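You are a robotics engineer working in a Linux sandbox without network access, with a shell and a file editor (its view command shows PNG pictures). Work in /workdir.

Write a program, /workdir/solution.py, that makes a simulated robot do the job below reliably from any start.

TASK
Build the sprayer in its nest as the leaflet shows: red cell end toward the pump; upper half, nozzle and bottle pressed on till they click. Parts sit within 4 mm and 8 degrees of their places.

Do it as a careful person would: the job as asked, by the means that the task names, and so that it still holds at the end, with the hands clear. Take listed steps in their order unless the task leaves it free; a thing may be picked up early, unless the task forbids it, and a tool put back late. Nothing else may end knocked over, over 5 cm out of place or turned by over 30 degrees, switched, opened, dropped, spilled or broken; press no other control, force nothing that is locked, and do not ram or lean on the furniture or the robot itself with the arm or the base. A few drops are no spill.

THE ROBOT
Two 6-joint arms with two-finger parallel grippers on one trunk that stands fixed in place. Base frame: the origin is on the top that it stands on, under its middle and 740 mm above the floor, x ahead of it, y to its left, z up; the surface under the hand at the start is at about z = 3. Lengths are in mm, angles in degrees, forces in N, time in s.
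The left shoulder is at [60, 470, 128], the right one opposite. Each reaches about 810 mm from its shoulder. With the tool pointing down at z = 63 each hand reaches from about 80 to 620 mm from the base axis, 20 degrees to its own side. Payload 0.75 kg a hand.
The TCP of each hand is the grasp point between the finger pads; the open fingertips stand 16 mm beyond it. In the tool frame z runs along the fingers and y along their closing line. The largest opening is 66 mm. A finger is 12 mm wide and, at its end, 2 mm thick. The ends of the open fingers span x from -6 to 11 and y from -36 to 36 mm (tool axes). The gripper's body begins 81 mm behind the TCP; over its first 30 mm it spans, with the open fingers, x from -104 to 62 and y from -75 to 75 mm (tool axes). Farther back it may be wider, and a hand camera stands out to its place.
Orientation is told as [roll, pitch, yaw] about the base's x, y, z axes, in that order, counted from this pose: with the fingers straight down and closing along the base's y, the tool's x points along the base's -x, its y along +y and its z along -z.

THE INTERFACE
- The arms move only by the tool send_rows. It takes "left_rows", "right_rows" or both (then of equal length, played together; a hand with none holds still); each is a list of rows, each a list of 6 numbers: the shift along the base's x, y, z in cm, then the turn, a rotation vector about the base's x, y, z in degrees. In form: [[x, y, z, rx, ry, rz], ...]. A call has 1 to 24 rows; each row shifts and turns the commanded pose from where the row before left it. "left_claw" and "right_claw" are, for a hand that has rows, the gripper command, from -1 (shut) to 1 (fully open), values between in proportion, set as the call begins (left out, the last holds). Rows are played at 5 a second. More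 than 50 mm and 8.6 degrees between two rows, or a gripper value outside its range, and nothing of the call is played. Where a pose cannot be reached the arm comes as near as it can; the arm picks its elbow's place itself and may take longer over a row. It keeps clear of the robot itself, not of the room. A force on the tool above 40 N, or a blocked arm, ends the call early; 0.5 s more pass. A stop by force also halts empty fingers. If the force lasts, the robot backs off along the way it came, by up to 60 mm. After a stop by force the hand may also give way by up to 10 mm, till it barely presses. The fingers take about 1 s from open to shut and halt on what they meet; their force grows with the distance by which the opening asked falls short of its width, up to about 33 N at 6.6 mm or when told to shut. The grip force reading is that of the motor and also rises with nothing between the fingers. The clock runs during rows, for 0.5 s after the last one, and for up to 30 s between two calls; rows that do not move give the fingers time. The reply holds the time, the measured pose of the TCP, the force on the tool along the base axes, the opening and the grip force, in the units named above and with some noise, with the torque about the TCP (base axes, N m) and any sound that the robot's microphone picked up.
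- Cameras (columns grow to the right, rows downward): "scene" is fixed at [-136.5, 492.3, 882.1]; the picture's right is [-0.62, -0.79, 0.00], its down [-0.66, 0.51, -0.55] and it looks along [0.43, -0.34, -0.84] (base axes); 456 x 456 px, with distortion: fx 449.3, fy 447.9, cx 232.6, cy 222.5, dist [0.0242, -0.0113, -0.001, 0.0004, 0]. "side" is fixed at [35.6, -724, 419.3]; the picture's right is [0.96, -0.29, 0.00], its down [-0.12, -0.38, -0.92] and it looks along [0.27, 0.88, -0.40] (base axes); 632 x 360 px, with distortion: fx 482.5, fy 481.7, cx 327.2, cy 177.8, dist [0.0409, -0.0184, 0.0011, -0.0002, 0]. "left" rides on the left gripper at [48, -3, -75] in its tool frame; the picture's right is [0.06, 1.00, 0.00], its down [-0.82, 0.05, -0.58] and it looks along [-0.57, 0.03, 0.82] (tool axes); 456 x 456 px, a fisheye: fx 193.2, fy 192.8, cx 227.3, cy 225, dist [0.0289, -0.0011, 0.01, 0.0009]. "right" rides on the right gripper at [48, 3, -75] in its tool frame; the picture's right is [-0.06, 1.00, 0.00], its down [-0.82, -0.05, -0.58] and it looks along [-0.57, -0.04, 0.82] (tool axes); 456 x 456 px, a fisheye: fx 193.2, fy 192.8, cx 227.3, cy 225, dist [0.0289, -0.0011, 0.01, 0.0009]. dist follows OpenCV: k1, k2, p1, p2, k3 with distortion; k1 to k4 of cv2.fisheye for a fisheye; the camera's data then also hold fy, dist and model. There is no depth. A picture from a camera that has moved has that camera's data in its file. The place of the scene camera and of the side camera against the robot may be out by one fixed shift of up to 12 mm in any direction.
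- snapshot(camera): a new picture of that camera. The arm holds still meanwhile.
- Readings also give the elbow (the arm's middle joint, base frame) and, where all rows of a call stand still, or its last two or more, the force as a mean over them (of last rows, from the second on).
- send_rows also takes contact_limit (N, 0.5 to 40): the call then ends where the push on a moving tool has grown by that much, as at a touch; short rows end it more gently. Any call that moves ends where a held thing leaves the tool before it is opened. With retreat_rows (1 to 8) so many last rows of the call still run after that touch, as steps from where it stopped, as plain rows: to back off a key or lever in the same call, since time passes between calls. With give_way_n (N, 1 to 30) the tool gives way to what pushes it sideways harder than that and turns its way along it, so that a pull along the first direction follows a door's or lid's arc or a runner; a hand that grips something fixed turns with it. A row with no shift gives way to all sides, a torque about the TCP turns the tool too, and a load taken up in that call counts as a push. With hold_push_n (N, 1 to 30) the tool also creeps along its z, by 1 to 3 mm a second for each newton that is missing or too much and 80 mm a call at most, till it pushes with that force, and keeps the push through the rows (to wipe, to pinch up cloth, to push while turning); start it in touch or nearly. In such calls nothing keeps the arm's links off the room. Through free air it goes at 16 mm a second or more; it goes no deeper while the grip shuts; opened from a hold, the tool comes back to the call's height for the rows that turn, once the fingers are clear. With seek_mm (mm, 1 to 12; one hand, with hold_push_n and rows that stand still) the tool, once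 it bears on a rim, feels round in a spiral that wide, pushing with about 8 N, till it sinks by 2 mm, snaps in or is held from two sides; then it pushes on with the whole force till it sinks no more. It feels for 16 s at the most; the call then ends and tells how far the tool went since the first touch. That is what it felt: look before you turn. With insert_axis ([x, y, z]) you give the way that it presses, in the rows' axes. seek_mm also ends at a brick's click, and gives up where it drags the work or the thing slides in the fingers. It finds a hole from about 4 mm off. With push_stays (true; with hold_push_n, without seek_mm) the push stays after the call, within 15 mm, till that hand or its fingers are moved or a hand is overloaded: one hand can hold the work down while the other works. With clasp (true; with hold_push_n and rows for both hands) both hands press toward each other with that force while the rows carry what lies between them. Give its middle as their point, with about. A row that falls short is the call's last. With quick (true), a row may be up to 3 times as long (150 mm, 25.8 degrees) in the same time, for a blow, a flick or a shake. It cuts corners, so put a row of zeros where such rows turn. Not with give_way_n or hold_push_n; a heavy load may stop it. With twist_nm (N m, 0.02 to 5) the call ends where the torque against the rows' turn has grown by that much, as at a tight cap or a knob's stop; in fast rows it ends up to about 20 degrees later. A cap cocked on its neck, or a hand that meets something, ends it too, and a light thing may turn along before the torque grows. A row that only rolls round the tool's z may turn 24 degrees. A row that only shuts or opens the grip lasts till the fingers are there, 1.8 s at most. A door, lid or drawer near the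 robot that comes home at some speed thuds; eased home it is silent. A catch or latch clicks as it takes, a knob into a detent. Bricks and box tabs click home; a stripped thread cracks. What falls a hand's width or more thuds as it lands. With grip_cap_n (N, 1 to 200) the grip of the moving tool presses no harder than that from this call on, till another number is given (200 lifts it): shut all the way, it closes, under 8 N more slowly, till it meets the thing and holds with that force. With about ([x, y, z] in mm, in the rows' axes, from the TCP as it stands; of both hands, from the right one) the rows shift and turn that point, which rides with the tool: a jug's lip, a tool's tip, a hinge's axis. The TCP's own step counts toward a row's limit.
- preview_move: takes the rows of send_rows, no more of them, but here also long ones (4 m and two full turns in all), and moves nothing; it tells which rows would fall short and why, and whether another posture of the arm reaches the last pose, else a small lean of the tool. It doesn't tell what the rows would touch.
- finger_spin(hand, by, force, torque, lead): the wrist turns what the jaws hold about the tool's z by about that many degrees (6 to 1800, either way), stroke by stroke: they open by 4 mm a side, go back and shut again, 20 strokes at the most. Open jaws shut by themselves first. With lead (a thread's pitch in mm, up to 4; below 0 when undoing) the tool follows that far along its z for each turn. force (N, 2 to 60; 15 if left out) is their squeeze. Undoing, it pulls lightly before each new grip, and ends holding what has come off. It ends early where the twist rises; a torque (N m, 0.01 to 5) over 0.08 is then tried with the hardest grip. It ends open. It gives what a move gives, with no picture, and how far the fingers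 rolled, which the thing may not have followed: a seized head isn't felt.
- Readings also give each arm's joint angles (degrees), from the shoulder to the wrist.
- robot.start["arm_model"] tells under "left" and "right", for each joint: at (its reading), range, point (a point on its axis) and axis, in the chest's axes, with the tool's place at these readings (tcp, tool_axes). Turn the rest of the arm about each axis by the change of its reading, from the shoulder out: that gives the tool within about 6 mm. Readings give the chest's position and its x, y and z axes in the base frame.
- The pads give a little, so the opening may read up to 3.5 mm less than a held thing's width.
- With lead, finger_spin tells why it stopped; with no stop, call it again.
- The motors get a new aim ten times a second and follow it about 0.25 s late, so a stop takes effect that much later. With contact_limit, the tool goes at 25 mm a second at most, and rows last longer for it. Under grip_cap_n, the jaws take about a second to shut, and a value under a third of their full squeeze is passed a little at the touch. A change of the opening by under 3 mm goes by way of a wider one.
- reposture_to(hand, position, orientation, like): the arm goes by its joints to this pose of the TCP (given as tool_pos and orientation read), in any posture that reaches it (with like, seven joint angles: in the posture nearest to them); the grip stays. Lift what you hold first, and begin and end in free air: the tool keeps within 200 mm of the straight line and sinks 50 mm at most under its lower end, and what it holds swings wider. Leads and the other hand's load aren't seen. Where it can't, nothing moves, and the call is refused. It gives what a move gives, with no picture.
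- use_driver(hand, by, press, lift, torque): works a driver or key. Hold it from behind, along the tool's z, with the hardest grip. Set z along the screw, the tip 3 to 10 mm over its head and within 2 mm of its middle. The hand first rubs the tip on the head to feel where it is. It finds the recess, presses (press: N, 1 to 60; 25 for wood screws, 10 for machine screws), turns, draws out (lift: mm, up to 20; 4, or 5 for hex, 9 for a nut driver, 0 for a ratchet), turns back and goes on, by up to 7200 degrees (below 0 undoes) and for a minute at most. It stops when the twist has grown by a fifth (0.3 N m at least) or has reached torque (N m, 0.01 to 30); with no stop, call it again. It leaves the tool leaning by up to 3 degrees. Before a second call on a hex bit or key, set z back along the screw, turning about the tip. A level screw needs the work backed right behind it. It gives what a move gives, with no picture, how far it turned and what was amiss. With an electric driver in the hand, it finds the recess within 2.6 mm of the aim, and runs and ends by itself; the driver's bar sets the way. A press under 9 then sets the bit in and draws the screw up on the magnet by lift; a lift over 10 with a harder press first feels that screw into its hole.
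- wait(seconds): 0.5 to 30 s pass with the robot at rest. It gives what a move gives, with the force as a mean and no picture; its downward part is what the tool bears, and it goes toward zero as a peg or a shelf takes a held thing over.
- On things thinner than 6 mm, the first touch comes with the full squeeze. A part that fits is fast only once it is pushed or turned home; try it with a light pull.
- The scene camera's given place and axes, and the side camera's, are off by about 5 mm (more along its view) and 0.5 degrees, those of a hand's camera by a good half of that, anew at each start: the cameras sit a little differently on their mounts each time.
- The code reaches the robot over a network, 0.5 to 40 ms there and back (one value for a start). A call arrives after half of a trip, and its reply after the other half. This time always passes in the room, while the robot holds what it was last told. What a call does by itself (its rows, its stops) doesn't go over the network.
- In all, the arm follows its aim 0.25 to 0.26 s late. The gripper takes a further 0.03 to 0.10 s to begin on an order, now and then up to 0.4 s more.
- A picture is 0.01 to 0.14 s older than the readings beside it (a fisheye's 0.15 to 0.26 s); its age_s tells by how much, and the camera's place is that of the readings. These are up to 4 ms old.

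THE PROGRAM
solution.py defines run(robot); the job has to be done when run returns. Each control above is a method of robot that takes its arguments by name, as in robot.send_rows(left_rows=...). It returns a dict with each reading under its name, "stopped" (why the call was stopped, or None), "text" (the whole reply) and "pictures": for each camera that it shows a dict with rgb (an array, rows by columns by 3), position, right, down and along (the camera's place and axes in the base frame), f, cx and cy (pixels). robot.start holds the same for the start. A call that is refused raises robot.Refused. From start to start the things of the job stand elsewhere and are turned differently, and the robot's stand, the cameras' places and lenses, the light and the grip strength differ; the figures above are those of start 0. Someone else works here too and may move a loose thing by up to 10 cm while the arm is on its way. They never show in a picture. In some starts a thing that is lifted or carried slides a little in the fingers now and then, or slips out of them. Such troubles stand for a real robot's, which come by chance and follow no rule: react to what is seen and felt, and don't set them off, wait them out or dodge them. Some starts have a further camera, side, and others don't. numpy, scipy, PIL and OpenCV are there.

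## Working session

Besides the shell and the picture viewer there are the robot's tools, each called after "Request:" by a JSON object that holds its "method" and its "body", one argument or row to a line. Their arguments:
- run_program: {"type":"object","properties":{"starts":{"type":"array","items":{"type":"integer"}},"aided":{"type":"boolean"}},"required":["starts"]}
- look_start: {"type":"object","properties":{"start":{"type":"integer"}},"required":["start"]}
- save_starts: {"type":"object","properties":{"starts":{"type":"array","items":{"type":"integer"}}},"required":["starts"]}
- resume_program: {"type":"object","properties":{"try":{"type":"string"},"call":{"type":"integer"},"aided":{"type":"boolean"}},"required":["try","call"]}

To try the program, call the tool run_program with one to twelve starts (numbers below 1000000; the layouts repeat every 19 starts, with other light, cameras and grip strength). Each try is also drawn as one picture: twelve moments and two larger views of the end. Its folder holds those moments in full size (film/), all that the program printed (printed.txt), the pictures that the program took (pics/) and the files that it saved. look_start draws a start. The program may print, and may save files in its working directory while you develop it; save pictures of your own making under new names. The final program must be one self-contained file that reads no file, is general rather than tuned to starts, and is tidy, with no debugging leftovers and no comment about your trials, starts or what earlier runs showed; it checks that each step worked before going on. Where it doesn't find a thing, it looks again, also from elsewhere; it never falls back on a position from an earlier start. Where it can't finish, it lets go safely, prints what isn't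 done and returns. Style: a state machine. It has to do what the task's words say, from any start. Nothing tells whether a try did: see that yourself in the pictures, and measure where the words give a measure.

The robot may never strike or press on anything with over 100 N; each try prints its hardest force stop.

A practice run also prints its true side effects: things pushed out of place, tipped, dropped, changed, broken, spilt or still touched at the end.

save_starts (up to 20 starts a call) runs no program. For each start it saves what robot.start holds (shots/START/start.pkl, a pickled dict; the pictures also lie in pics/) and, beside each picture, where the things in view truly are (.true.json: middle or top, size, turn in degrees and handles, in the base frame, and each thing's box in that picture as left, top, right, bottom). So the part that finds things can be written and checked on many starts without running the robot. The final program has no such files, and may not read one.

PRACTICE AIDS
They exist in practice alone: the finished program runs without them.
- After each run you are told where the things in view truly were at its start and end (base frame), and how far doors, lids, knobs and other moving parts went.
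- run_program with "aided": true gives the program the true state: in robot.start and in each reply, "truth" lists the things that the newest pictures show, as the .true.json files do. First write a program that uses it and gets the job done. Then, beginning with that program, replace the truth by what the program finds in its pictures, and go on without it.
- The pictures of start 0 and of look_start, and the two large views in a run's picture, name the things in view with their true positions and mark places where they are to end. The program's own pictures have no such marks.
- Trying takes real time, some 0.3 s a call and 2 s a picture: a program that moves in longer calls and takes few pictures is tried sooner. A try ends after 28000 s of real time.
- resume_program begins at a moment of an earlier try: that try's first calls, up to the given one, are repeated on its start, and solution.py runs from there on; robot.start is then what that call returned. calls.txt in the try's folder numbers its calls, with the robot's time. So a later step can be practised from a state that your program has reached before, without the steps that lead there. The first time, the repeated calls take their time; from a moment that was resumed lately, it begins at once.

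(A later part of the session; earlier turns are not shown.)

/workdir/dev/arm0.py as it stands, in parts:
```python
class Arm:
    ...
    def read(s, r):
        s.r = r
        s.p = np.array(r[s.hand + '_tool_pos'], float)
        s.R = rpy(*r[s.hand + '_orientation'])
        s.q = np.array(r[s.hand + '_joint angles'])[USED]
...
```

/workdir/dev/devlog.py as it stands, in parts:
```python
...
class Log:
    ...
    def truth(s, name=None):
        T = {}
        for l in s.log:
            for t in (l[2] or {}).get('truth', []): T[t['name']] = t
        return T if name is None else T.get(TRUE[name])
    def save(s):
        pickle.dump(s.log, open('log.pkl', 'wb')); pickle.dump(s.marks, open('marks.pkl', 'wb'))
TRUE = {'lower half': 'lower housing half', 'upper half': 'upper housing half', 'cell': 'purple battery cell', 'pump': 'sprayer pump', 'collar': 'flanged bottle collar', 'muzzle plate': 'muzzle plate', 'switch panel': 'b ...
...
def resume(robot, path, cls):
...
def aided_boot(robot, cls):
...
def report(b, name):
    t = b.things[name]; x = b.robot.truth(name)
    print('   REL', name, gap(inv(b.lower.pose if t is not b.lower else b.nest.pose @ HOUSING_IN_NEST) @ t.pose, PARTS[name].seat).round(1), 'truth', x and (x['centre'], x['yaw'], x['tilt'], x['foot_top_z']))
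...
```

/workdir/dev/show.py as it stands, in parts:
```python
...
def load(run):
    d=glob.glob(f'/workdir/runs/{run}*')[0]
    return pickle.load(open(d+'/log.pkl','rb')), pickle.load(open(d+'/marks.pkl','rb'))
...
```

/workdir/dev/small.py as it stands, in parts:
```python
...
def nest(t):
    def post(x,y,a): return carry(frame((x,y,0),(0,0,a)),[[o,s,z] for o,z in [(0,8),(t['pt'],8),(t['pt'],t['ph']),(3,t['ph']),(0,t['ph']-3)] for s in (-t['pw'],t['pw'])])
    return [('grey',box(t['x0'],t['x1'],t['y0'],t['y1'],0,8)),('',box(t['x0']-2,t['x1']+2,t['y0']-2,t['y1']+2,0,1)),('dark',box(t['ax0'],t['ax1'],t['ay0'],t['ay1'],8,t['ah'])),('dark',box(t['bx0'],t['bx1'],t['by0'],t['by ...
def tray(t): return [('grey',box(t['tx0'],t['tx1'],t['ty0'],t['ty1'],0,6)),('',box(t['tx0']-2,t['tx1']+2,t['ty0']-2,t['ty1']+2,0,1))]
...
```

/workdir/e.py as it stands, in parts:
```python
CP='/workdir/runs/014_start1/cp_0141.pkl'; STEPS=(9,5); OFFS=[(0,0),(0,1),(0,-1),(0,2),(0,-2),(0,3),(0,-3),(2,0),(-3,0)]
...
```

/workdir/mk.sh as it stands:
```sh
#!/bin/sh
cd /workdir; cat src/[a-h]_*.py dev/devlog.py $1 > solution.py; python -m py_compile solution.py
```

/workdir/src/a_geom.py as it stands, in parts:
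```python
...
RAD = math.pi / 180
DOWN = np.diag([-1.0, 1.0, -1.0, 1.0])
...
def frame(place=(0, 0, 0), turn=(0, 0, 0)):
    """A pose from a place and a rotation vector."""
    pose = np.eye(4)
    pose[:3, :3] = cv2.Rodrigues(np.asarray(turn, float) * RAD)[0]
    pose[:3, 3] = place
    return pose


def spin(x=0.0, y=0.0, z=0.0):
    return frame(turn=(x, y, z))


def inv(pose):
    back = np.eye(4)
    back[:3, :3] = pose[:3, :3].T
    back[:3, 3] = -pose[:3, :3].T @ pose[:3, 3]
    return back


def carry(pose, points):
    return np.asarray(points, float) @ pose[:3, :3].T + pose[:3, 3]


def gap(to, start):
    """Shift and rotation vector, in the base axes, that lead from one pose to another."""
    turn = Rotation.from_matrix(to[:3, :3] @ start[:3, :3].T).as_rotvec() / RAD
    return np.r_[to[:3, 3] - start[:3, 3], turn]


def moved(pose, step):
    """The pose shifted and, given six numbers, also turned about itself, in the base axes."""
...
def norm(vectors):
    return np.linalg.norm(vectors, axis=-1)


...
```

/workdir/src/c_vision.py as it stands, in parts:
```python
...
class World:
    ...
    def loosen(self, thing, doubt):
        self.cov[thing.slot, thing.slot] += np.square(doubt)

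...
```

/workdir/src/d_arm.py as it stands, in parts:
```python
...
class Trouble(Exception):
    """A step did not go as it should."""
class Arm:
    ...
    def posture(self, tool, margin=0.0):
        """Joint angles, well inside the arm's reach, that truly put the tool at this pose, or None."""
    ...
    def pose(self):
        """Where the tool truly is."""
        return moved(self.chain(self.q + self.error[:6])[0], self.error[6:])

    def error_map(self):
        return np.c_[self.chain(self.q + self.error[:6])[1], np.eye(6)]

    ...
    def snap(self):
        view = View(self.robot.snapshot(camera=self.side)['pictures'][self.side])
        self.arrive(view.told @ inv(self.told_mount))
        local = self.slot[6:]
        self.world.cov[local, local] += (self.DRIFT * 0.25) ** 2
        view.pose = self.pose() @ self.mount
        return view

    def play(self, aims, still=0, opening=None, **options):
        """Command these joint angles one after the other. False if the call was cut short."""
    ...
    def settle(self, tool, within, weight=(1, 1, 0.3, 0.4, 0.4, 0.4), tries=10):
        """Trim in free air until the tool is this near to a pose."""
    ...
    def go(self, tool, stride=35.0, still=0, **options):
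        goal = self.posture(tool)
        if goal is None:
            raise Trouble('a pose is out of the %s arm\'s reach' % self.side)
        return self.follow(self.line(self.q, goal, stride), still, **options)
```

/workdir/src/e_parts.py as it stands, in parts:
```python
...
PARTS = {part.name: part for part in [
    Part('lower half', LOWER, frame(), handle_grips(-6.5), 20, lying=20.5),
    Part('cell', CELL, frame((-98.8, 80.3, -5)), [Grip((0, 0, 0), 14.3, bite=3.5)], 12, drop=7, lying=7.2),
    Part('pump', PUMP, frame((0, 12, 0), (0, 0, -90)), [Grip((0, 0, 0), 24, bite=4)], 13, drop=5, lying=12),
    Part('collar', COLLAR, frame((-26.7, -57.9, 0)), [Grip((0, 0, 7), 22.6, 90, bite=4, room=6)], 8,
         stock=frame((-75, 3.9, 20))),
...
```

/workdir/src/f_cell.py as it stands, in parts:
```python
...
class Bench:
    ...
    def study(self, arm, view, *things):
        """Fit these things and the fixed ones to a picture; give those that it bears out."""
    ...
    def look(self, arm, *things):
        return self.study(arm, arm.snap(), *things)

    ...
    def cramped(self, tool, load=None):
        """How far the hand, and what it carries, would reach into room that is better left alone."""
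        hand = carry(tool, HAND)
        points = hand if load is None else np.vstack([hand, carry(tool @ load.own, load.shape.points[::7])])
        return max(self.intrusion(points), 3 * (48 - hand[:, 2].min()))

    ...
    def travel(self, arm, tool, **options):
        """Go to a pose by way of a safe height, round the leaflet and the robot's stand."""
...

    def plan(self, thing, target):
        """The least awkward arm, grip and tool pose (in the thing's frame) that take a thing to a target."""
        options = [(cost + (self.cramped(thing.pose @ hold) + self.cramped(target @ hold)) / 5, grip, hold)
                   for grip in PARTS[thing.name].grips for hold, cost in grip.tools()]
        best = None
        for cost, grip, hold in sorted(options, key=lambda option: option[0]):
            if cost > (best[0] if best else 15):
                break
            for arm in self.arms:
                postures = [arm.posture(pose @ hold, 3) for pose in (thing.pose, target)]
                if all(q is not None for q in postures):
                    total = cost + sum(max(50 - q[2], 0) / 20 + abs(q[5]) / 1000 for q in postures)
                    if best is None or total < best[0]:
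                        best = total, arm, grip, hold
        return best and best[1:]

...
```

View /workdir/v.png

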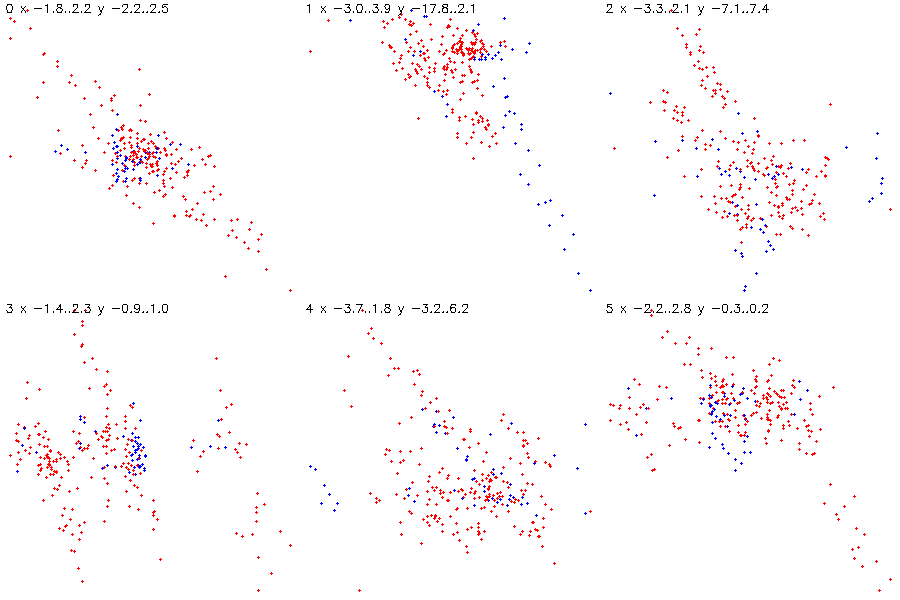

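```bash
cd /workdir; python - <<'EOF'
import pickle,numpy as np
np.set_printoptions(precision=2,suppress=True,linewidth=200)
D=pickle.load(open('/tmp/stiff.pkl','rb')); F=np.linalg.norm(D[:,14:17],axis=1)
for run in (16,18,20,24):
    d=D[D[:,0]==run]; print(run)
    for r in d[:26]: print('  ',r[2:8],r[8:14],r[14:17])
EOF
```

```text
16
   [-0.36  1.17 -0.97  0.22  0.42 -0.07] [ 0.37 -1.39 -1.18  0.13 -0.35 -0.  ] [ 0.8 -2.6  2.6]
   [-0.35  1.21 -1.13  0.22  0.54 -0.06] [ 0.15 -1.39 -1.13  0.09 -0.31 -0.02] [ 1.  -2.1  2.6]
   [-0.36  1.69 -2.39  0.31  1.52 -0.57] [-0.11 -0.43  0.59 -0.09  0.87 -0.  ] [-2.   3.7  1.3]
   [-0.32  1.79 -2.42  0.3   1.68 -0.54] [ 0.25 -2.74 -2.19  0.05 -0.67  0.01] [ 1.7 -3.7  4.7]
   [-0.3   1.72 -1.88  0.26  1.08 -0.41] [-0.4  -1.39  0.64 -0.14  1.32  0.03] [-3.4  6.9  3. ]
   [-0.29  1.82 -1.59  0.26  0.69 -0.4 ] [-0.02 -4.15 -1.21  0.02  1.02 -0.02] [-2.7  4.6  8. ]
   [-0.29  1.86 -1.19  0.26  0.24 -0.39] [ 0.08 -4.03  0.2   0.08  2.39  0.01] [-6.6 10.6  8.5]
   [-0.29  1.91 -0.83  0.26 -0.17 -0.39] [ 0.18 -5.09 -0.81  0.1   2.02 -0.02] [-5.3  8.2 10.4]
   [-0.3   2.18 -0.85  0.3  -0.28 -0.31] [ 0.18 -9.57 -5.04  0.11  0.26 -0.02] [-0.1 -0.4 17.7]
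   [-0.29  2.39 -0.74  0.25 -0.51 -0.19] [ -0.36 -10.31  -5.2   -0.09   0.5   -0.08] [ 0.2  1.2 19.2]
   [-0.31  2.63 -0.72  0.29 -0.64 -0.11] [ -0.26 -11.7   -5.34  -0.04   1.13  -0.04] [-1.6  3.7 22.1]
   [-0.29  2.8  -0.56  0.24 -0.88 -0.09] [  0.73 -11.62  -3.86   0.33   2.6   -0.09] [-6.9  9.2 22.8]
   [-0.28  2.9  -0.25  0.23 -1.28  0.03] [  0.08 -13.23  -5.09   0.05   2.26  -0.1 ] [-4.8  8.  25.6]
   [-0.29  3.26 -0.45  0.22 -1.22  0.02] [ -0.2  -14.92  -6.19  -0.01   2.08  -0.12] [-3.8  7.4 28.6]
   [-0.27  3.61 -0.66  0.21 -1.15  0.14] [ -0.32 -16.61  -6.85  -0.01   2.31  -0.11] [-4.3  8.6 31.8]
   [-0.24  3.89 -0.69  0.11 -1.21  0.29] [  0.04 -17.8   -7.06   0.11   2.77  -0.09] [-6.  10.1 34.3]
   [-0.21  1.78 -3.26  0.26  1.66 -0.32] [-0.1   1.52  3.08  0.01  2.33  0.  ] [-6.4 10.9 -1.9]
   [ 0.12  1.06 -0.15  0.29 -0.21 -0.16] [-0.   -1.4  -1.32  0.03 -0.21  0.02] [ 0.8 -1.8  3.2]
   [ 0.11  1.06 -0.22  0.29 -0.13 -0.17] [ 0.09 -1.26 -1.1   0.06 -0.14 -0.02] [ 0.5 -1.4  2.9]
   [-0.07  1.33 -0.47  0.33  0.02 -0.29] [-0.07 -1.44 -1.35 -0.09 -0.2   0.  ] [ 1.  -1.8  3.3]
   [-0.18  1.5  -0.68  0.38  0.2  -0.42] [-0.04 -1.38 -1.26 -0.11 -0.19 -0.08] [ 1.  -1.5  3.1]
   [-0.17  1.52 -0.46  0.38 -0.04 -0.42] [-0.4  -3.35 -2.64 -0.1  -0.29 -0.  ] [ 1.9 -2.   7.4]
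   [-0.16  1.77 -0.38  0.34 -0.28 -0.39] [ 0.01 -6.23 -3.92  0.02  0.09 -0.  ] [ 0.4 -0.9 14.1]
   [-0.18  2.05 -0.33  0.4  -0.48 -0.43] [-0.23 -7.4  -4.11 -0.01  0.51  0.01] [ 0.1  0.9 17.1]
   [-0.15  2.37 -0.33  0.32 -0.61 -0.37] [-0.18 -7.91 -3.44 -0.01  1.26 -0.03] [-1.4  4.1 18.9]
   [-0.17  2.66 -0.29  0.37 -0.81 -0.41] [-0.19 -8.99 -3.71  0.04  1.54 -0.01] [-2.   5.3 21.5]
18
   [ 0.81  0.5  -1.11 -0.92 -0.9   1.36] [-0.13 -0.64  2.92 -0.03  2.2  -0.01] [-7.3 -9.2  3.5]
   [ 0.86  0.53 -1.15 -0.93 -1.03  1.31] [-0.77  0.27  3.55 -0.31  2.26 -0.05] [ -6.3 -10.4   1.5]
   [ 0.92  0.6  -1.27 -0.86 -1.05  1.34] [-0.03 -0.71  3.2  -0.02  2.44 -0.06] [ -8.1 -10.    3.9]
   [ 0.96  0.7  -1.43 -0.79 -1.06  1.25] [-0.58 -0.15  3.34 -0.23  2.27 -0.03] [ -6.8 -10.3   2.4]
   [ 1.09  0.72 -1.49 -0.81 -1.17  1.38] [-0.7  -0.48  3.76 -0.27  2.77 -0.02] [ -7.9 -12.    3.8]
   [ 0.96  0.67 -1.26 -0.74 -1.43  1.32] [-0.59 -0.17  4.17 -0.24  2.9  -0.04] [ -8.6 -12.6   3.1]
   [ 1.09  0.76 -1.41 -0.76 -1.5   1.46] [-0.49 -0.92  4.39 -0.13  3.32 -0.07] [-10.3 -14.4   5.1]
   [ 1.19  0.9  -1.65 -0.7  -1.48  1.53] [-0.61 -0.97  4.5  -0.16  3.45 -0.05] [-10.4 -14.9   5.4]
   [ 1.3   0.93 -1.72 -0.65 -1.66  1.71] [-1.3  -1.44  5.16 -0.49  4.12 -0.15] [-11.2 -18.6   7.1]
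   [ 1.42  0.92 -1.71 -0.68 -1.95  1.95] [-1.03 -1.95  5.06 -0.41  4.24 -0.19] [-12.1 -18.9   8.3]
   [ 1.53  0.94 -1.79 -0.63 -2.11  2.13] [-1.42 -2.15  5.46 -0.48  4.57 -0.17] [-12.7 -20.9   9. ]
   [ 1.63  0.98 -1.88 -0.58 -2.28  2.31] [-1.09 -2.31  6.05 -0.44  5.09 -0.24] [-14.7 -22.4   9.9]
   [ 1.73  1.05 -1.97 -0.53 -2.47  2.58] [-1.57 -2.95  6.42 -0.65  5.58 -0.34] [-15.5 -25.4  11.7]
   [ 1.84  1.12 -2.08 -0.48 -2.64  2.76] [-1.87 -2.88  7.36 -0.76  6.2  -0.32] [-17.1 -28.3  12.1]
   [ 1.6   0.71 -1.4  -0.46 -2.92  2.52] [-1.2  -4.24  3.94 -0.48  4.64 -0.29] [-12.  -19.7  14.1]
   [ 1.36  0.39 -0.86 -0.43 -3.    2.27] [-1.22 -3.64  2.65 -0.52  3.5  -0.3 ] [ -8.2 -15.2  11.7]
   [ 1.1   0.16 -0.49 -0.39 -2.86  2.09] [-1.04 -3.59  1.78 -0.46  2.94 -0.27] [ -6.4 -12.3  11.2]
   [ 0.94  0.18 -0.53 -0.56 -2.18  1.81] [-0.95 -3.24 -0.01 -0.37  1.5  -0.21] [-2.2 -6.7  9. ]
   [ 0.72 -0.06 -0.13 -0.6  -2.13  1.61] [-0.25 -3.42 -0.2  -0.11  1.45 -0.18] [-3.2 -5.4  9.4]
   [ 0.54 -0.1  -0.1  -0.71 -1.69  1.38] [-0.11 -3.26 -1.59 -0.01  0.4  -0.09] [-0.3 -1.1  8. ]
   [ 0.37 -0.17 -0.06 -0.82 -1.22  1.16] [-0.29 -2.65 -2.21 -0.09 -0.35 -0.08] [2.1 1.2 5.8]
   [ 0.14 -0.25  0.04 -0.85 -0.88  0.85] [ 0.07 -2.1  -3.37 -0.03 -1.35 -0.07] [4.8 5.8 3.6]
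   [-0.   -0.35  0.23 -1.   -0.81  0.88] [ 0.33 -1.76 -3.06  0.13 -1.28 -0.05] [4.1 5.9 2.9]
   [-0.09 -0.38  0.2  -0.99 -0.76  0.8 ] [ 0.45 -2.29 -3.8   0.2  -1.57  0.  ] [4.7 7.2 3.8]
   [-0.33 -0.41  0.24 -0.98 -0.64  0.85] [ 1.04 -2.1  -3.88  0.42 -1.75  0.01] [4.  8.5 3.1]
   [-0.54 -0.48  0.43 -1.13 -0.61  0.91] [ 1.18 -1.72 -3.94  0.47 -1.96 -0.01] [4.4 9.4 2. ]
20
   [-0.56  1.08 -1.96 -0.12  0.96  0.2 ] [ 0.31  0.25  1.67  0.09  0.98 -0.04] [-3.1 -4.6  0.3]
   [-0.42  1.04 -1.86 -0.12  0.9   0.34] [ 0.23  0.33  1.93  0.05  1.07 -0.02] [-3.4 -5.4  0.1]
   [-0.61  1.13 -2.05 -0.12  1.    0.15] [1.27 0.4  1.76 0.46 0.92 0.02] [-5.2 -3.6 -0.2]
   [-0.76  1.04 -1.75 -0.1   0.56 -0.21] [ 0.98 -0.31  1.65  0.3   1.22  0.02] [-5.1 -4.8  1.8]
   [-0.97  1.08 -1.84 -0.14  0.48 -0.39] [ 1.25 -0.2   2.34  0.44  1.59  0.1 ] [-6.9 -6.5  1.8]
   [-1.14  1.19 -2.03 -0.24  0.5  -0.63] [ 1.52 -0.92  2.2   0.56  1.79  0.1 ] [-7.9 -7.1  3.6]
   [-1.34  1.29 -2.22 -0.34  0.55 -0.78] [ 1.25 -0.72  2.2   0.43  1.72  0.12] [-7.2 -7.   3.1]
   [-1.53  1.22 -2.23 -0.42  0.36 -1.03] [ 2.16 -0.65  2.64  0.85  2.07  0.11] [-9.6 -7.2  3.4]
   [-1.76  1.35 -2.48 -0.42  0.47 -1.26] [ 2.27 -0.83  2.61  0.88  2.06  0.12] [-10.   -7.4   3.7]
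   [-1.33  0.99 -1.88 -0.42  0.22 -0.83] [ 1.75 -1.29  0.86  0.72  1.21  0.11] [-6.3 -3.   4.2]
   [-0.94  0.76 -1.5  -0.44  0.31 -0.63] [ 1.38 -2.96 -2.26  0.71 -0.18  0.09] [-1.9  3.4  6.7]
   [-0.52  0.54 -1.12 -0.4   0.29 -0.33] [ 0.86 -2.69 -2.32  0.6  -0.28  0.05] [-0.4  3.6  6.1]
   [-0.18  0.51 -1.07 -0.11  0.64 -0.32] [-0.13 -2.36 -3.01  0.17 -0.96  0.04] [3.  5.2 4.6]
   [ 0.21  0.35 -0.83  0.03  0.74 -0.1 ] [-0.11 -2.48 -3.46  0.1  -1.22 -0.03] [3.7 6.3 4.6]
   [ 0.52  0.38 -0.88  0.14  0.58 -0.24] [-0.98 -1.81 -3.23 -0.25 -1.4   0.03] [5.5 5.8 2.8]
   [ 0.91  0.32 -0.76  0.34  0.84  0.06] [-1.05 -2.13 -3.96 -0.28 -1.76 -0.  ] [6.6 7.4 3.2]
   [ 1.26  0.31 -0.74  0.59  1.06  0.19] [-2.   -1.9  -4.59 -0.7  -2.33 -0.06] [9.8 8.6 2. ]
   [ 0.85  0.3  -0.81  0.55  0.77 -0.31] [-1.04 -2.07 -3.2  -0.44 -1.43  0.02] [5.1 4.9 3.1]
   [ 0.76  0.38 -1.01  0.5   0.75 -0.07] [-0.97 -1.99 -3.29 -0.5  -1.42 -0.03] [5.3 5.5 3.1]
   [ 0.7   0.48 -1.21  0.5   0.85 -0.14] [-0.96 -2.18 -3.08 -0.38 -1.12 -0.04] [4.8 4.6 4. ]
   [ 0.68  0.56 -1.37  0.5   0.7  -0.26] [-0.71 -1.62 -2.91 -0.31 -1.2  -0.03] [4.5 5.5 2.7]
   [ 0.7   0.47 -1.24  0.5   0.66 -0.24] [-0.9  -1.54 -2.59 -0.39 -0.98 -0.04] [4.5 4.5 2.8]
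   [ 0.74  0.37 -1.1   0.5   0.61 -0.2 ] [-0.99 -2.1  -3.32 -0.41 -1.25  0.01] [5.1 5.7 3.8]
24
   [-0.08  1.   -0.15  1.01 -0.53 -1.06] [ 0.2  -0.64 -0.57  0.09  0.17 -0.04] [0.  0.4 2.8]
   [-0.3   1.2  -0.07  1.7  -0.39 -1.91] [-0.07 -0.7  -0.98  0.06 -0.11 -0.03] [1.4 0.1 2.5]
   [-0.31  0.96 -0.33  1.35 -0.27 -1.54] [ 0.06 -0.98 -1.12  0.12 -0.21 -0.04] [1.  0.6 2.9]
   [-0.02  0.42 -1.04  1.1  -0.09 -1.19] [ 0.07  1.02  0.76 -0.02 -0.21  0.03] [ 0.3  0.7 -4.1]
   [-0.63  0.51  0.02  1.47 -0.66 -1.87] [ 0.5  -0.56 -0.64  0.14 -0.02 -0.05] [0.  1.5 1.6]
   [-0.48  0.57 -0.16  1.62 -0.72 -1.64] [ 0.08 -0.9  -0.41 -0.03  0.14 -0.06] [-0.4 -0.4  2.5]
   [-0.21  1.04 -0.5   1.59 -0.22 -1.99] [-0.21 -1.03 -0.9   0.01 -0.1  -0.04] [1.  0.1 2.6]
   [-0.07  0.64 -1.    1.82 -0.58 -1.76] [-0.38  0.77  3.16 -0.39  1.58  0.04] [-5.3 -7.3 -0.1]
   [ 0.02  0.77 -1.25  1.83 -0.41 -1.65] [-0.43  0.28  3.22 -0.45  1.71 -0.01] [-6.1 -8.5  1.1]
   [ 0.06  0.77 -1.2   1.93 -0.55 -1.6 ] [-0.07 -0.18  3.56 -0.34  2.11 -0.  ] [-8.1 -9.6  2.6]
   [ 0.05  0.67 -1.07  1.83 -0.69 -1.45] [ 0.02 -0.7   2.81 -0.35  1.84 -0.09] [-7.2 -8.6  3.5]
   [ 0.13  0.72 -1.15  1.65 -0.66 -1.14] [-0.43  0.04  3.29 -0.55  1.84 -0.08] [-6.5 -9.3  1.8]
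   [ 0.32  0.93 -1.51  1.57 -0.55 -0.97] [-0.55 -0.62  3.45 -0.53  2.18 -0.05] [ -7.6 -11.    3.8]
   [ 0.48  0.97 -1.49  1.77 -0.96 -1.07] [-0.34 -0.76  4.32 -0.54  2.81 -0.04] [-10.  -13.1   4.8]
   [ 0.65  1.04 -1.57  1.85 -1.22 -0.86] [-0.65 -1.22  4.73 -0.68  3.22 -0.07] [-11.  -15.5   6.4]
   [ 0.78  0.99 -1.53  2.03 -1.55 -0.95] [-0.87 -2.27  5.46 -0.79  4.03 -0.04] [-13.8 -19.5   9.8]
   [ 0.99  1.14 -1.8   1.85 -1.58 -0.6 ] [-1.14 -2.47  5.57 -0.9   4.18 -0.07] [-13.8 -20.6  10.5]
   [ 0.52  0.71 -1.08  2.26 -1.69 -1.39] [-0.97 -3.09  2.32 -0.61  2.59 -0.12] [ -7.5 -12.9  10.5]
   [ 0.23  0.32 -0.5   2.14 -1.73 -1.44] [-1.1  -2.95  0.55 -0.52  1.45 -0.12] [-3.2 -8.3  9. ]
   [-0.06  0.07 -0.23  1.84 -1.36 -1.52] [-0.76 -2.28 -0.73 -0.26  0.42 -0.1 ] [-0.1 -3.3  6.2]
   [-0.35 -0.05 -0.16  1.61 -0.82 -1.72] [-0.47 -1.96 -2.05  0.07 -0.53 -0.02] [2.6 1.2 4.3]
   [-0.73 -0.18 -0.02  1.5  -0.38 -2.  ] [-0.04 -1.32 -3.07  0.33 -1.33 -0.  ] [5.  5.6 1.8]
   [-0.91 -0.17 -0.02  1.44 -0.28 -2.13] [-0.06 -1.   -2.81  0.3  -1.27 -0.  ] [4.9 5.4 1.1]
   [-1.13 -0.21  0.04  1.36 -0.4  -2.02] [ 0.46 -0.52 -2.71  0.42 -1.37 -0.01] [ 4.5  6.8 -0.3]
   [-1.44 -0.32  0.21  1.31 -0.34 -2.19] [ 1.   -0.31 -3.06  0.63 -1.52 -0.03] [ 4.8  8.9 -1. ]
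   [-0.28 -0.26 -0.05  1.38 -0.39 -1.67] [ 0.01 -0.04 -1.71  0.22 -1.12  0.04] [ 3.5  4.2 -1.4]
```

```bash
cd /workdir; cat > exp14.py <<'EOF'
def run(robot):
    robot = Log(robot)
    try:
        b = resume(robot, CP, Bench); w = b.world; arm = [a for a in b.arms if a.held][0]; t = arm.held; name = t.name; part = PARTS[name]
        tool = lambda up: moved(b.lower.pose @ part.seat, (0, 0, up)) @ inv(t.own)
        b.travel(arm, tool(30)); w.loosen(t, (.5,) * 6); w.loosen(b.lower, (1, 1, .1, .1, .1, .5)); b.look(arm, t)
        for k in range(8):
            arm.go(tool(part.free), 10, still=1); w.loosen(b.lower, (1, 1, .1, .1, .1, .5)); w.loosen(t, (.5,) * 6); b.look(arm, t)
            arc = arm.error_map()[:, 1]; arc = arc / arc[2]
            arm.settle(moved(tool(0), arc * 6), 0.45, (1, 1, .25, .2, .2, .2), 10)
            s = '%s' % gap(arm.pose(), tool(0))[:3].round(1)
            for i in range(9):
                aim = arm.aim.copy(); aim[1] = max(aim[1] + 0.25, arm.q[1] + arm.sag[1] + 0.6 if i == 0 else -999)
                arm.play([aim], 2); f = arm.reply[arm.side + '_mean force'][2]
                s += ' %s %.0f/%.1f' % (gap(arm.pose(), tool(0))[:3].round(1), f, (arm.aim - arm.q - arm.sag)[1])
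                if f > 8: break
            print('  ', s.replace('  ', ' ')); w.loosen(b.lower, (1, 1, .1, .1, .1, .5)); w.loosen(t, (.5,) * 6); b.look(arm, t); report(b, name)
    finally:
        robot.save()
EOF
(echo "CP='/workdir/runs/014_start1/cp_0172.pkl'"; cat exp14.py) > e.py; ./mk.sh e.py
```

```text
(no output)
```

Request:
{"method": "resume_program", "body": {
  "try": "014_start1",
  "call": 172,
  "aided": true
}}

```text
start 1: the program ran to its end; ended at 331 s after 127 calls; force stops 0; side effects: sg panel is still touched; picture: runs/027_start1/film.png
truly, at the start (base frame, mm): lower housing half middle [142.0, 186.0, 8.0], turned -64.0 degrees; sprayer pump middle [96.0, -175.0, 12.0], turned 114.0 degrees; purple battery cell middle [303.0, -473.0, 7.0], turned -128.0 degrees; flanged bottle collar middle [230.0, -261.0, 20.0], turned -90.0 degrees; black-keyed switch panel middle [395.0, -224.0, 23.0], turned 0.0 degrees; muzzle plate middle [395.0, -301.0, 23.0], turned 0.0 degrees; upper housing half middle [470.0, 399.0, 10.0], turned 76.0 degrees; spray nozzle middle [334.0, -327.0, 15.0], turned 0.0 degrees; sprayer bottle middle [239.0, -322.0, 24.0], turned -90.0 degrees; sprayer leaflet middle [560.0, -90.0, 133.0], turned -92.0 degrees
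truly, at the end (base frame, mm): lower housing half middle [283.0, -21.0, 18.0], turned -91.0 degrees; sprayer pump middle [343.0, -24.0, 27.0], turned -90.0 degrees; purple battery cell middle [246.0, 59.0, 23.0], turned -91.0 degrees; flanged bottle collar middle [315.0, -79.0, 28.0], turned -91.0 degrees; black-keyed switch panel middle [345.0, 72.0, 28.0], turned -1.0 degrees; muzzle plate middle [342.0, -121.0, 28.0], turned -1.0 degrees; upper housing half middle [470.0, 399.0, 10.0], turned 76.0 degrees; spray nozzle middle [334.0, -327.0, 15.0], turned 0.0 degrees; sprayer bottle middle [239.0, -322.0, 24.0], turned -90.0 degrees; sprayer leaflet middle [560.0, -90.0, 133.0], turned -92.0 degrees
 -0.  -0.6  0. ]
   [0.6 0.8 7.3] [0.3 0.4 4.5] 2/1.1 [-0.2 -1.1 -0.2] -1/1.1 [-0.1 -1. -0.3] 3/1.3 [ 0. -0.6 -0.3] 4/1.2 [ 0. -0.6 -0.3] 5/1.4 [ 0. -0.2 -0.3] 11/1.8
   look 222 r nest 0.96/50 lower half 0.76/63 switch panel 0.90/21
   REL switch panel [ 0.1 -0.7 -0.2 -0.4  0.3  0.2] truth ([345.0, 72.0, 28.0], -1.0, 90, [11.0, 45.0])
   look 224 r nest 0.78/55 lower half 1.00/54 switch panel 0.86/29
   settle 8 [ 0.3 -0.2  2.7 -0.1  0.7 -0. ]
   [-0.1 0.8 3.3] [-0.6 1.1 2. ] 4/0.8 [-0.8 0.9 0.9] 3/0.8 [-0.8 0.9 0.6] 8/1.1 [-0.9 1.2 -0.9] 2/0.6 [-1.1 1.3 -1.1] 10/1.2
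   look 238 r nest 0.96/47 lower half 0.79/58 switch panel 0.85/20
   REL switch panel [ 0.4 -0.  -0.1  0.2 -1.2 -0. ] truth ([345.0, 74.0, 28.0], -1.0, 90, [10.0, 45.0])
   look 240 r nest 0.98/51 lower half 0.79/58 switch panel 0.72/29
   settle 3 [-0.1 -0.5  0.1  0.5 -0.8  0.2]
   [0.3 1.1 5.9] [1. 1. 3.8] 2/0.9 [0.2 0.1 0.2] 1/0.9 [-0.2 0.3 -0.1] 4/1.2 [-0.2 0.3 -0.1] 8/1.4 [-0.1 0.5 -0.1] 6/1.3 [-0.3 0.6 -0.2] 13/1.6
   look 250 r nest 1.00/46 lower half 0.80/59 switch panel 0.82/22
   REL switch panel [-0.1 -0.2 -0.  -0.5  0.7 -0.1] truth ([344.0, 74.0, 28.0], -1.0, 90, [11.0, 45.0])
   look 252 r nest 0.98/47 lower half 0.91/54 switch panel 0.83/29
   settle 9 [-1.1 -1.1 -4.3 -0.2  0.7  0. ]
   [ 1.4 1.8 10.3] [1.3 1.7 9.4] -1/0.7 [1.4 1.9 9.4] 1/0.8 [ 1.6 2.1 10.5] 0/0.9 [0.9 2. 5.9] 2/1.3 [-0.  2.2 4.5] 1/0.8 [-0.1 2.6 4.3] 3/1.0 [-0.9 2.5 2. ] 6/1.5 [-0.9 2.5 1.8] 10/1.9
   look 271 r nest 0.96/49 lower half 0.96/48 switch panel 0.90/29
   REL switch panel [ 0.   2.   2.1  0.4 -0.7  0.2] truth ([344.0, 76.0, 30.0], -1.0, 91, [13.0, 47.0])
   look 273 r nest 0.94/52 lower half 0.83/58 switch panel 0.87/30
   settle 6 [ 0.1 -0.4 -2.   0.4 -0.9  0.2]
   [0.2 1. 8. ] [0.3 0.4 5.5] 1/1.0 [-1.1 -0.7 0.3] -0/1.1 [-0.9 -0.4 0. ] 1/1.2 [-0.6 -0.2 -0.7] 10/1.5
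   look 284 r nest 0.96/51 lower half 0.85/61 switch panel 0.95/22
   REL switch panel [-0.  -1.1 -0.3 -0.8  0.8  0.4] truth ([344.0, 71.0, 28.0], -1.0, 90, [11.0, 44.0])
   look 286 r nest 1.00/50 lower half 0.86/56 switch panel 0.82/28
   settle 4 [ 0.1 -0.1 -0.8  0.1  0.5  0.1]
   [0.2 0.7 6.8] [0.4 0.6 5.9] 0/0.7 [0.2 0.2 2. ] 1/0.9 [-0.1 -0.5 2.6] -1/1.2 [0.1 0. 2.5] 2/1.3 [ 0.4 -0.4 1.1] 1/1.3 [-0.3 -0.6 -0.5] 1/1.5 [-0.2 -0.5 -0.5] 4/1.5 [-0.2 -0.1 -0.6] 11/1.9
   look 299 r nest 0.98/48 lower half 0.75/63 switch panel 0.89/19
   REL switch panel [ 0.3 -0.6 -0.1 -0.2 -0.8  0. ] truth ([345.0, 72.0, 28.0], -1.0, 90, [10.0, 45.0])
```

```bash
cd /workdir; cat runs/027_start1/printed.txt | grep -v look| cut -c1-250 | head -12
(echo "CP='/workdir/runs/014_start1/cp_0113.pkl'"; cat exp14.py) > e.py; ./mk.sh e.py
```

```text
   settle 6 [-0.6 -0.1 -0.1  0.1 -0.2  0.1]
   [0.9 0.8 6.1] [ 1.  1.5 10. ] -0/0.2 [0.4 0.4 5.2] 1/0.7 [0.4 0.8 3.9] -0/0.6 [0.2 0.5 2.4] 2/1.0 [-0.7 -0.1 1.1] 2/1.0 [-0.2 0.2 -0. ] 2/0.8 [-0.2 0.4 -0.1] 9/1.2
   REL switch panel [-0.1 -0.6  0.2 -0.5  0.5  0.2] truth ([344.0, 74.0, 28.0], 0.0, 90, [11.0, 45.0])
   settle 5 [-0.4 -0.1 -0.5 -0.2  0.4 -0.2]
   [0.6 0.7 6.5] [ 1.7 2.3 10.6] -1/0.4 [0.3 1.3 4.4] 2/0.8 [0.2 1.3 4.3] 0/1.1 [-0.2 1.6 2.2] 8/1.4 [-0.2 1.3 2.3] 1/1.2 [-0.2 1.6 2.2] 9/1.4
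   REL switch panel [ 0.3  3.   2.2  0.5 -0.8  0.5] truth ([345.0, 76.0, 30.0], 0.0, 91, [13.0, 48.0])
   settle 9 [-0.3 -0.1 -1.3 -0.  -0.6  0. ]
   [0.6 0.8 7.3] [0.3 0.4 4.5] 2/1.1 [-0.2 -1.1 -0.2] -1/1.1 [-0.1 -1. -0.3] 3/1.3 [ 0. -0.6 -0.3] 4/1.2 [ 0. -0.6 -0.3] 5/1.4 [ 0. -0.2 -0.3] 11/1.8
   REL switch panel [ 0.1 -0.7 -0.2 -0.4  0.3  0.2] truth ([345.0, 72.0, 28.0], -1.0, 90, [11.0, 45.0])
   settle 8 [ 0.3 -0.2  2.7 -0.1  0.7 -0. ]
   [-0.1 0.8 3.3] [-0.6 1.1 2. ] 4/0.8 [-0.8 0.9 0.9] 3/0.8 [-0.8 0.9 0.6] 8/1.1 [-0.9 1.2 -0.9] 2/0.6 [-1.1 1.3 -1.1] 10/1.2
   REL switch panel [ 0.4 -0.  -0.1  0.2 -1.2 -0. ] truth ([345.0, 74.0, 28.0], -1.0, 90, [10.0, 45.0])
```

Request:
{"method": "resume_program", "body": {
  "try": "014_start1",
  "call": 113,
  "aided": true
}}

```text
start 1: the program ran to its end; ended at 241 s after 110 calls; force stops 0; side effects: sg collar is still touched; picture: runs/028_start1/film.png
truly, at the start (base frame, mm): lower housing half middle [142.0, 186.0, 8.0], turned -64.0 degrees; sprayer pump middle [96.0, -175.0, 12.0], turned 114.0 degrees; purple battery cell middle [303.0, -473.0, 7.0], turned -128.0 degrees; flanged bottle collar middle [230.0, -261.0, 20.0], turned -90.0 degrees; black-keyed switch panel middle [395.0, -224.0, 23.0], turned 0.0 degrees; muzzle plate middle [395.0, -301.0, 23.0], turned 0.0 degrees; upper housing half middle [470.0, 399.0, 10.0], turned 76.0 degrees; spray nozzle middle [334.0, -327.0, 15.0], turned 0.0 degrees; sprayer bottle middle [239.0, -322.0, 24.0], turned -90.0 degrees; sprayer leaflet middle [560.0, -90.0, 133.0], turned -92.0 degrees
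truly, at the end (base frame, mm): lower housing half middle [282.0, -21.0, 18.0], turned -90.0 degrees; sprayer pump middle [342.0, -24.0, 27.0], turned -90.0 degrees; purple battery cell middle [244.0, 59.0, 23.0], turned -90.0 degrees; flanged bottle collar middle [315.0, -79.0, 28.0], turned -88.0 degrees; black-keyed switch panel middle [395.0, -224.0, 23.0], turned 0.0 degrees; muzzle plate middle [395.0, -301.0, 23.0], turned 0.0 degrees; upper housing half middle [470.0, 399.0, 10.0], turned 76.0 degrees; spray nozzle middle [334.0, -327.0, 15.0], turned 0.0 degrees; sprayer bottle middle [239.0, -322.0, 24.0], turned -90.0 degrees; sprayer leaflet middle [560.0, -90.0, 133.0], turned -92.0 degrees
r 0.75/87
   settle 1 [-0.2 -0.1 -0.4  0.4 -0.3  0.1]
   [0.7 0.9 6.4] [1.1 1.4 4.6] 1/0.8 [1.8 1.7 3.2] 1/0.9 [1.6 1.7 2. ] 2/1.0 [ 1.  1.1 -0.5] 3/0.9 [ 1.  1.1 -0.5] 6/1.1 [ 1.1 1.3 -0.6] 11/1.3
   look 152 r nest 0.98/83 lower half 0.79/70 collar 0.73/78
   REL collar [ 0.3  0.  -0.3  0.2  0.4 -0.4] truth ([317.0, -78.0, 28.0], -89.0, 88, [13.0, 42.0])
   look 154 r nest 0.99/85 lower half 0.79/68 collar 0.75/85
   settle 4 [-0.2  0.1 -0.4  1.  -0.1  0.1]
   [0.7 0.7 6.4] [-0. 0. 5.] -0/0.6 [-0.2 -0.6 3. ] -0/0.6 [-0.2 -0.5 2.6] 2/0.8 [-0.5 -0.4 0.6] 2/0.8 [-0.4 -0.4 0.6] 5/1.0 [ 0.1 0.1 -1.1] 4/0.9 [ 0.1 0.1 -1.1] 7/1.2 [ 0.1 0.2 -1.2] 11/1.4
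   look 167 r nest 0.95/85 lower half 0.79/72 collar 0.71/77
   REL collar [ 0.4 -0.1 -0.3 -1.2  0.3 -0.3] truth ([315.0, -79.0, 28.0], -89.0, 88, [13.0, 43.0])
   look 169 r nest 0.99/85 lower half 0.79/70 collar 0.76/84
   settle 4 [-0.4  0.4  0.3  0.5 -0.5  0.1]
   [1. 0.4 5.7] [0.2 0.8 4.2] 2/0.9 [-0.2 -0.3 1.3] 1/0.8 [-0.1 -0.2 1.2] 3/1.0 [ 0.4 0.2 -0.4] 4/1.0 [ 0.4 0.2 -0.5] 5/1.2 [ 0.5 0.3 -0.6] 9/1.4
   look 180 r nest 0.98/86 lower half 0.83/71 collar 0.73/77
   REL collar [ 0.6 -0.1 -0.1 -0.1  0.6 -0.4] truth ([315.0, -79.0, 28.0], -88.0, 88, [13.0, 42.0])
   look 182 r nest 1.00/84 lower half 0.75/72 collar 0.74/87
   settle 4 [-0.1 -0.5 -0.2  0.6 -0.1 -0.2]
   [0.6 1.3 6.2] [0.4 1. 5.4] 2/1.0 [-0. -0.  1.9] 1/0.8 [-0. -0.1 1.7] 5/1.1 [ 0.2 -0.  1.5] 6/1.2 [ 0.2 -0.  1.5] 9/1.4
   look 192 r nest 0.99/84 lower half 0.75/73 collar 0.76/78
   REL collar [ 0.1 -0.8  1.6 -0.6  0.1 -0.3] truth ([314.0, -80.0, 30.0], -88.0, 88, [15.0, 44.0])
   look 194 r nest 0.99/85 lower half 0.73/67 collar 0.70/88
   settle 5 [-0.3  0.4 -0.5  0.7 -0.1 -0.2]
   [0.9 0.4 6.5] [ 0.6 -0.5 6.4] 0/0.7 [ 0.6 -0.6 6.2] 2/0.9 [0.9 0.1 5.3] 3/1.0 [-0.1 -0.6 1.3] 1/0.8 [-0.1 -0.5 1. ] 4/1.0 [-0. -0.5 0.9] 6/1.3 [-0. -0.5 0.8] 9/1.5
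   look 207 r nest 0.99/86 lower half 0.85/72 collar 0.72/80
   REL collar [ 0.2 -0.8  1.7 -0.6 -0.1 -0.2] truth ([315.0, -80.0, 30.0], -88.0, 88, [15.0, 44.0])
   look 209 r nest 0.98/86 lower half 0.82/73 collar 0.68/88
   settle 5 [-0.   0.1 -0.3  0.5 -0.  -0.1]
   [0.5 0.7 6.3] [1.6 1.5 5.5] 1/0.6 [1.4 1.1 4.4] 1/0.8 [1.4 1.1 4. ] 2/0.9 [1.1 0.9 1.5] 2/1.0 [0.5 0.4 0. ] 2/1.0 [ 0.5 0.4 -0.3] 4/1.2 [ 0.5 0.3 -0.9] 7/1.4 [ 0.5 0.3 -1. ] 11/1.6
   look 223 r nest 0.96/85 lower half 0.87/67 collar 0.70/77
   REL collar [ 0.7  0.1 -0.1 -0.2 -0.3 -0.4] truth ([315.0, -79.0, 28.0], -88.0, 88, [13.0, 42.0])
```

```bash
cd /workdir; cat runs/028_start1/printed.txt | grep -v look| cut -c1-250 | head -12
```

```text
   settle 5 [-0.5  0.1  1.   0.8 -0.6 -0.3]
   [1.1 0.7 5. ] [1.1 0.5 3.1] 2/0.7 [1.1 0.3 1.1] 2/0.7 [ 0.8 0.1 -0.4] 2/0.8 [ 0.8 0.1 -0.5] 6/1.0 [ 0.9 0.2 -0.6] 8/1.1 [ 0.9 0.2 -0.6] 10/1.4
   REL collar [ 0.5 -0.  -0.5 -0.7  0.5 -0.6] truth ([318.0, -78.0, 28.0], -90.0, 89, [13.0, 42.0])
   settle 3 [ 0.3 -0.2  0.5  0.7  0.1  0.1]
   [0.2 0.9 5.5] [-0.  1.2 5.1] 1/0.6 [-0.4 0.5 4.3] 1/0.8 [-0.6 0.7 3.6] 2/1.0 [-0.4 0.1 1.2] 3/1.1 [-0.9 -0.4 -0.7] 3/1.1 [-0.9 -0.4 -0.7] 7/1.3 [-0.8 -0.4 -0.8] 8/1.6
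   REL collar [-0.1 -0.  -0.4 -0.4 -0.2 -0.3] truth ([316.0, -79.0, 28.0], -89.0, 89, [13.0, 42.0])
   settle 1 [-0.2 -0.1 -0.4  0.4 -0.3  0.1]
   [0.7 0.9 6.4] [1.1 1.4 4.6] 1/0.8 [1.8 1.7 3.2] 1/0.9 [1.6 1.7 2. ] 2/1.0 [ 1.  1.1 -0.5] 3/0.9 [ 1.  1.1 -0.5] 6/1.1 [ 1.1 1.3 -0.6] 11/1.3
   REL collar [ 0.3  0.  -0.3  0.2  0.4 -0.4] truth ([317.0, -78.0, 28.0], -89.0, 88, [13.0, 42.0])
   settle 4 [-0.2  0.1 -0.4  1.  -0.1  0.1]
   [0.7 0.7 6.4] [-0. 0. 5.] -0/0.6 [-0.2 -0.6 3. ] -0/0.6 [-0.2 -0.5 2.6] 2/0.8 [-0.5 -0.4 0.6] 2/0.8 [-0.4 -0.4 0.6] 5/1.0 [ 0.1 0.1 -1.1] 4/0.9 [ 0.1 0.1 -1.1] 7/1.2 [ 0.1 0.2 -1.2] 11/1.4
   REL collar [ 0.4 -0.1 -0.3 -1.2  0.3 -0.3] truth ([315.0, -79.0, 28.0], -89.0, 88, [13.0, 43.0])
```

```bash
cd /workdir; python - <<'EOF'
s=open('/workdir/src/f_cell.py').read()
a=s.index('    def plan(self')
s=s[:a]+'''    def peer(self, point, distance=220.0, turn=0.0, arms=None):
        """A picture of a point on the table, from as nearly straight above as an arm can get."""
        options = []
        for arm in arms or self.arms:
            out = np.array(point[:2]) - arm.pivots[0, :2]
            bearing = frame((*point[:2], 10), (0, 0, math.atan2(out[1], out[0]) / RAD + turn))
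            for slant in (0, 10, -10, 20, 30, 40, 50):
                tool = bearing @ spin(y=-max(slant - 8, 0)) @ DOWN
                tool[:3, 3] = carry(bearing @ spin(y=-slant), (0, 0, distance)) - tool[:3, :3] @ arm.mount[:3, 3]
                if arm.posture(tool, 3) is not None:
                    options.append((abs(slant) + 3 * self.cramped(tool) + norm(out) / 30, len(options), arm, tool))
        if not options:
            raise Trouble('no arm can look at (%d, %d)' % tuple(point[:2]))
        _, _, arm, tool = min(options)
        self.travel(arm, tool, opening=66)
        return arm, arm.snap()

'''+s[a:]
open('/workdir/src/f_cell.py','w').write(s)
EOF
cat > exp15.py <<'EOF'
def run(robot):
    robot = Log(robot); out = []
    try:
        b = aided_boot(robot, Bench); w = b.world; T = robot.truth()
        for t in b.things.values(): t.known = False
        def keep(tag, arm, v):
            b.study(arm, v); out.append(dict(tag=tag, side=arm.side, i=len(robot.log) - 1, pose=v.pose.copy(), tool=arm.pose(), opening=arm.opening, nest=b.nest.own.copy(), tray=b.tray.own.copy()))
        for p in [(160, 260), (340, 290), (520, 320), (330, 50), (160, 40), (130, -160), (330, -170), (350, -400), (160, -390)]:
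            keep('survey', *b.peer(p))
        for n in ('pump', 'cell'):
            keep(n, *b.peer(T[TRUE[n]]['centre'], 150))
        for n in ('lower half', 'upper half'):
            keep(n, *b.peer(T[TRUE[n]]['centre'], 230))
    finally:
        robot.save(); pickle.dump(out, open('survey.pkl', 'wb'))
EOF
./mk.sh exp15.py
```

```text
(no output)
```

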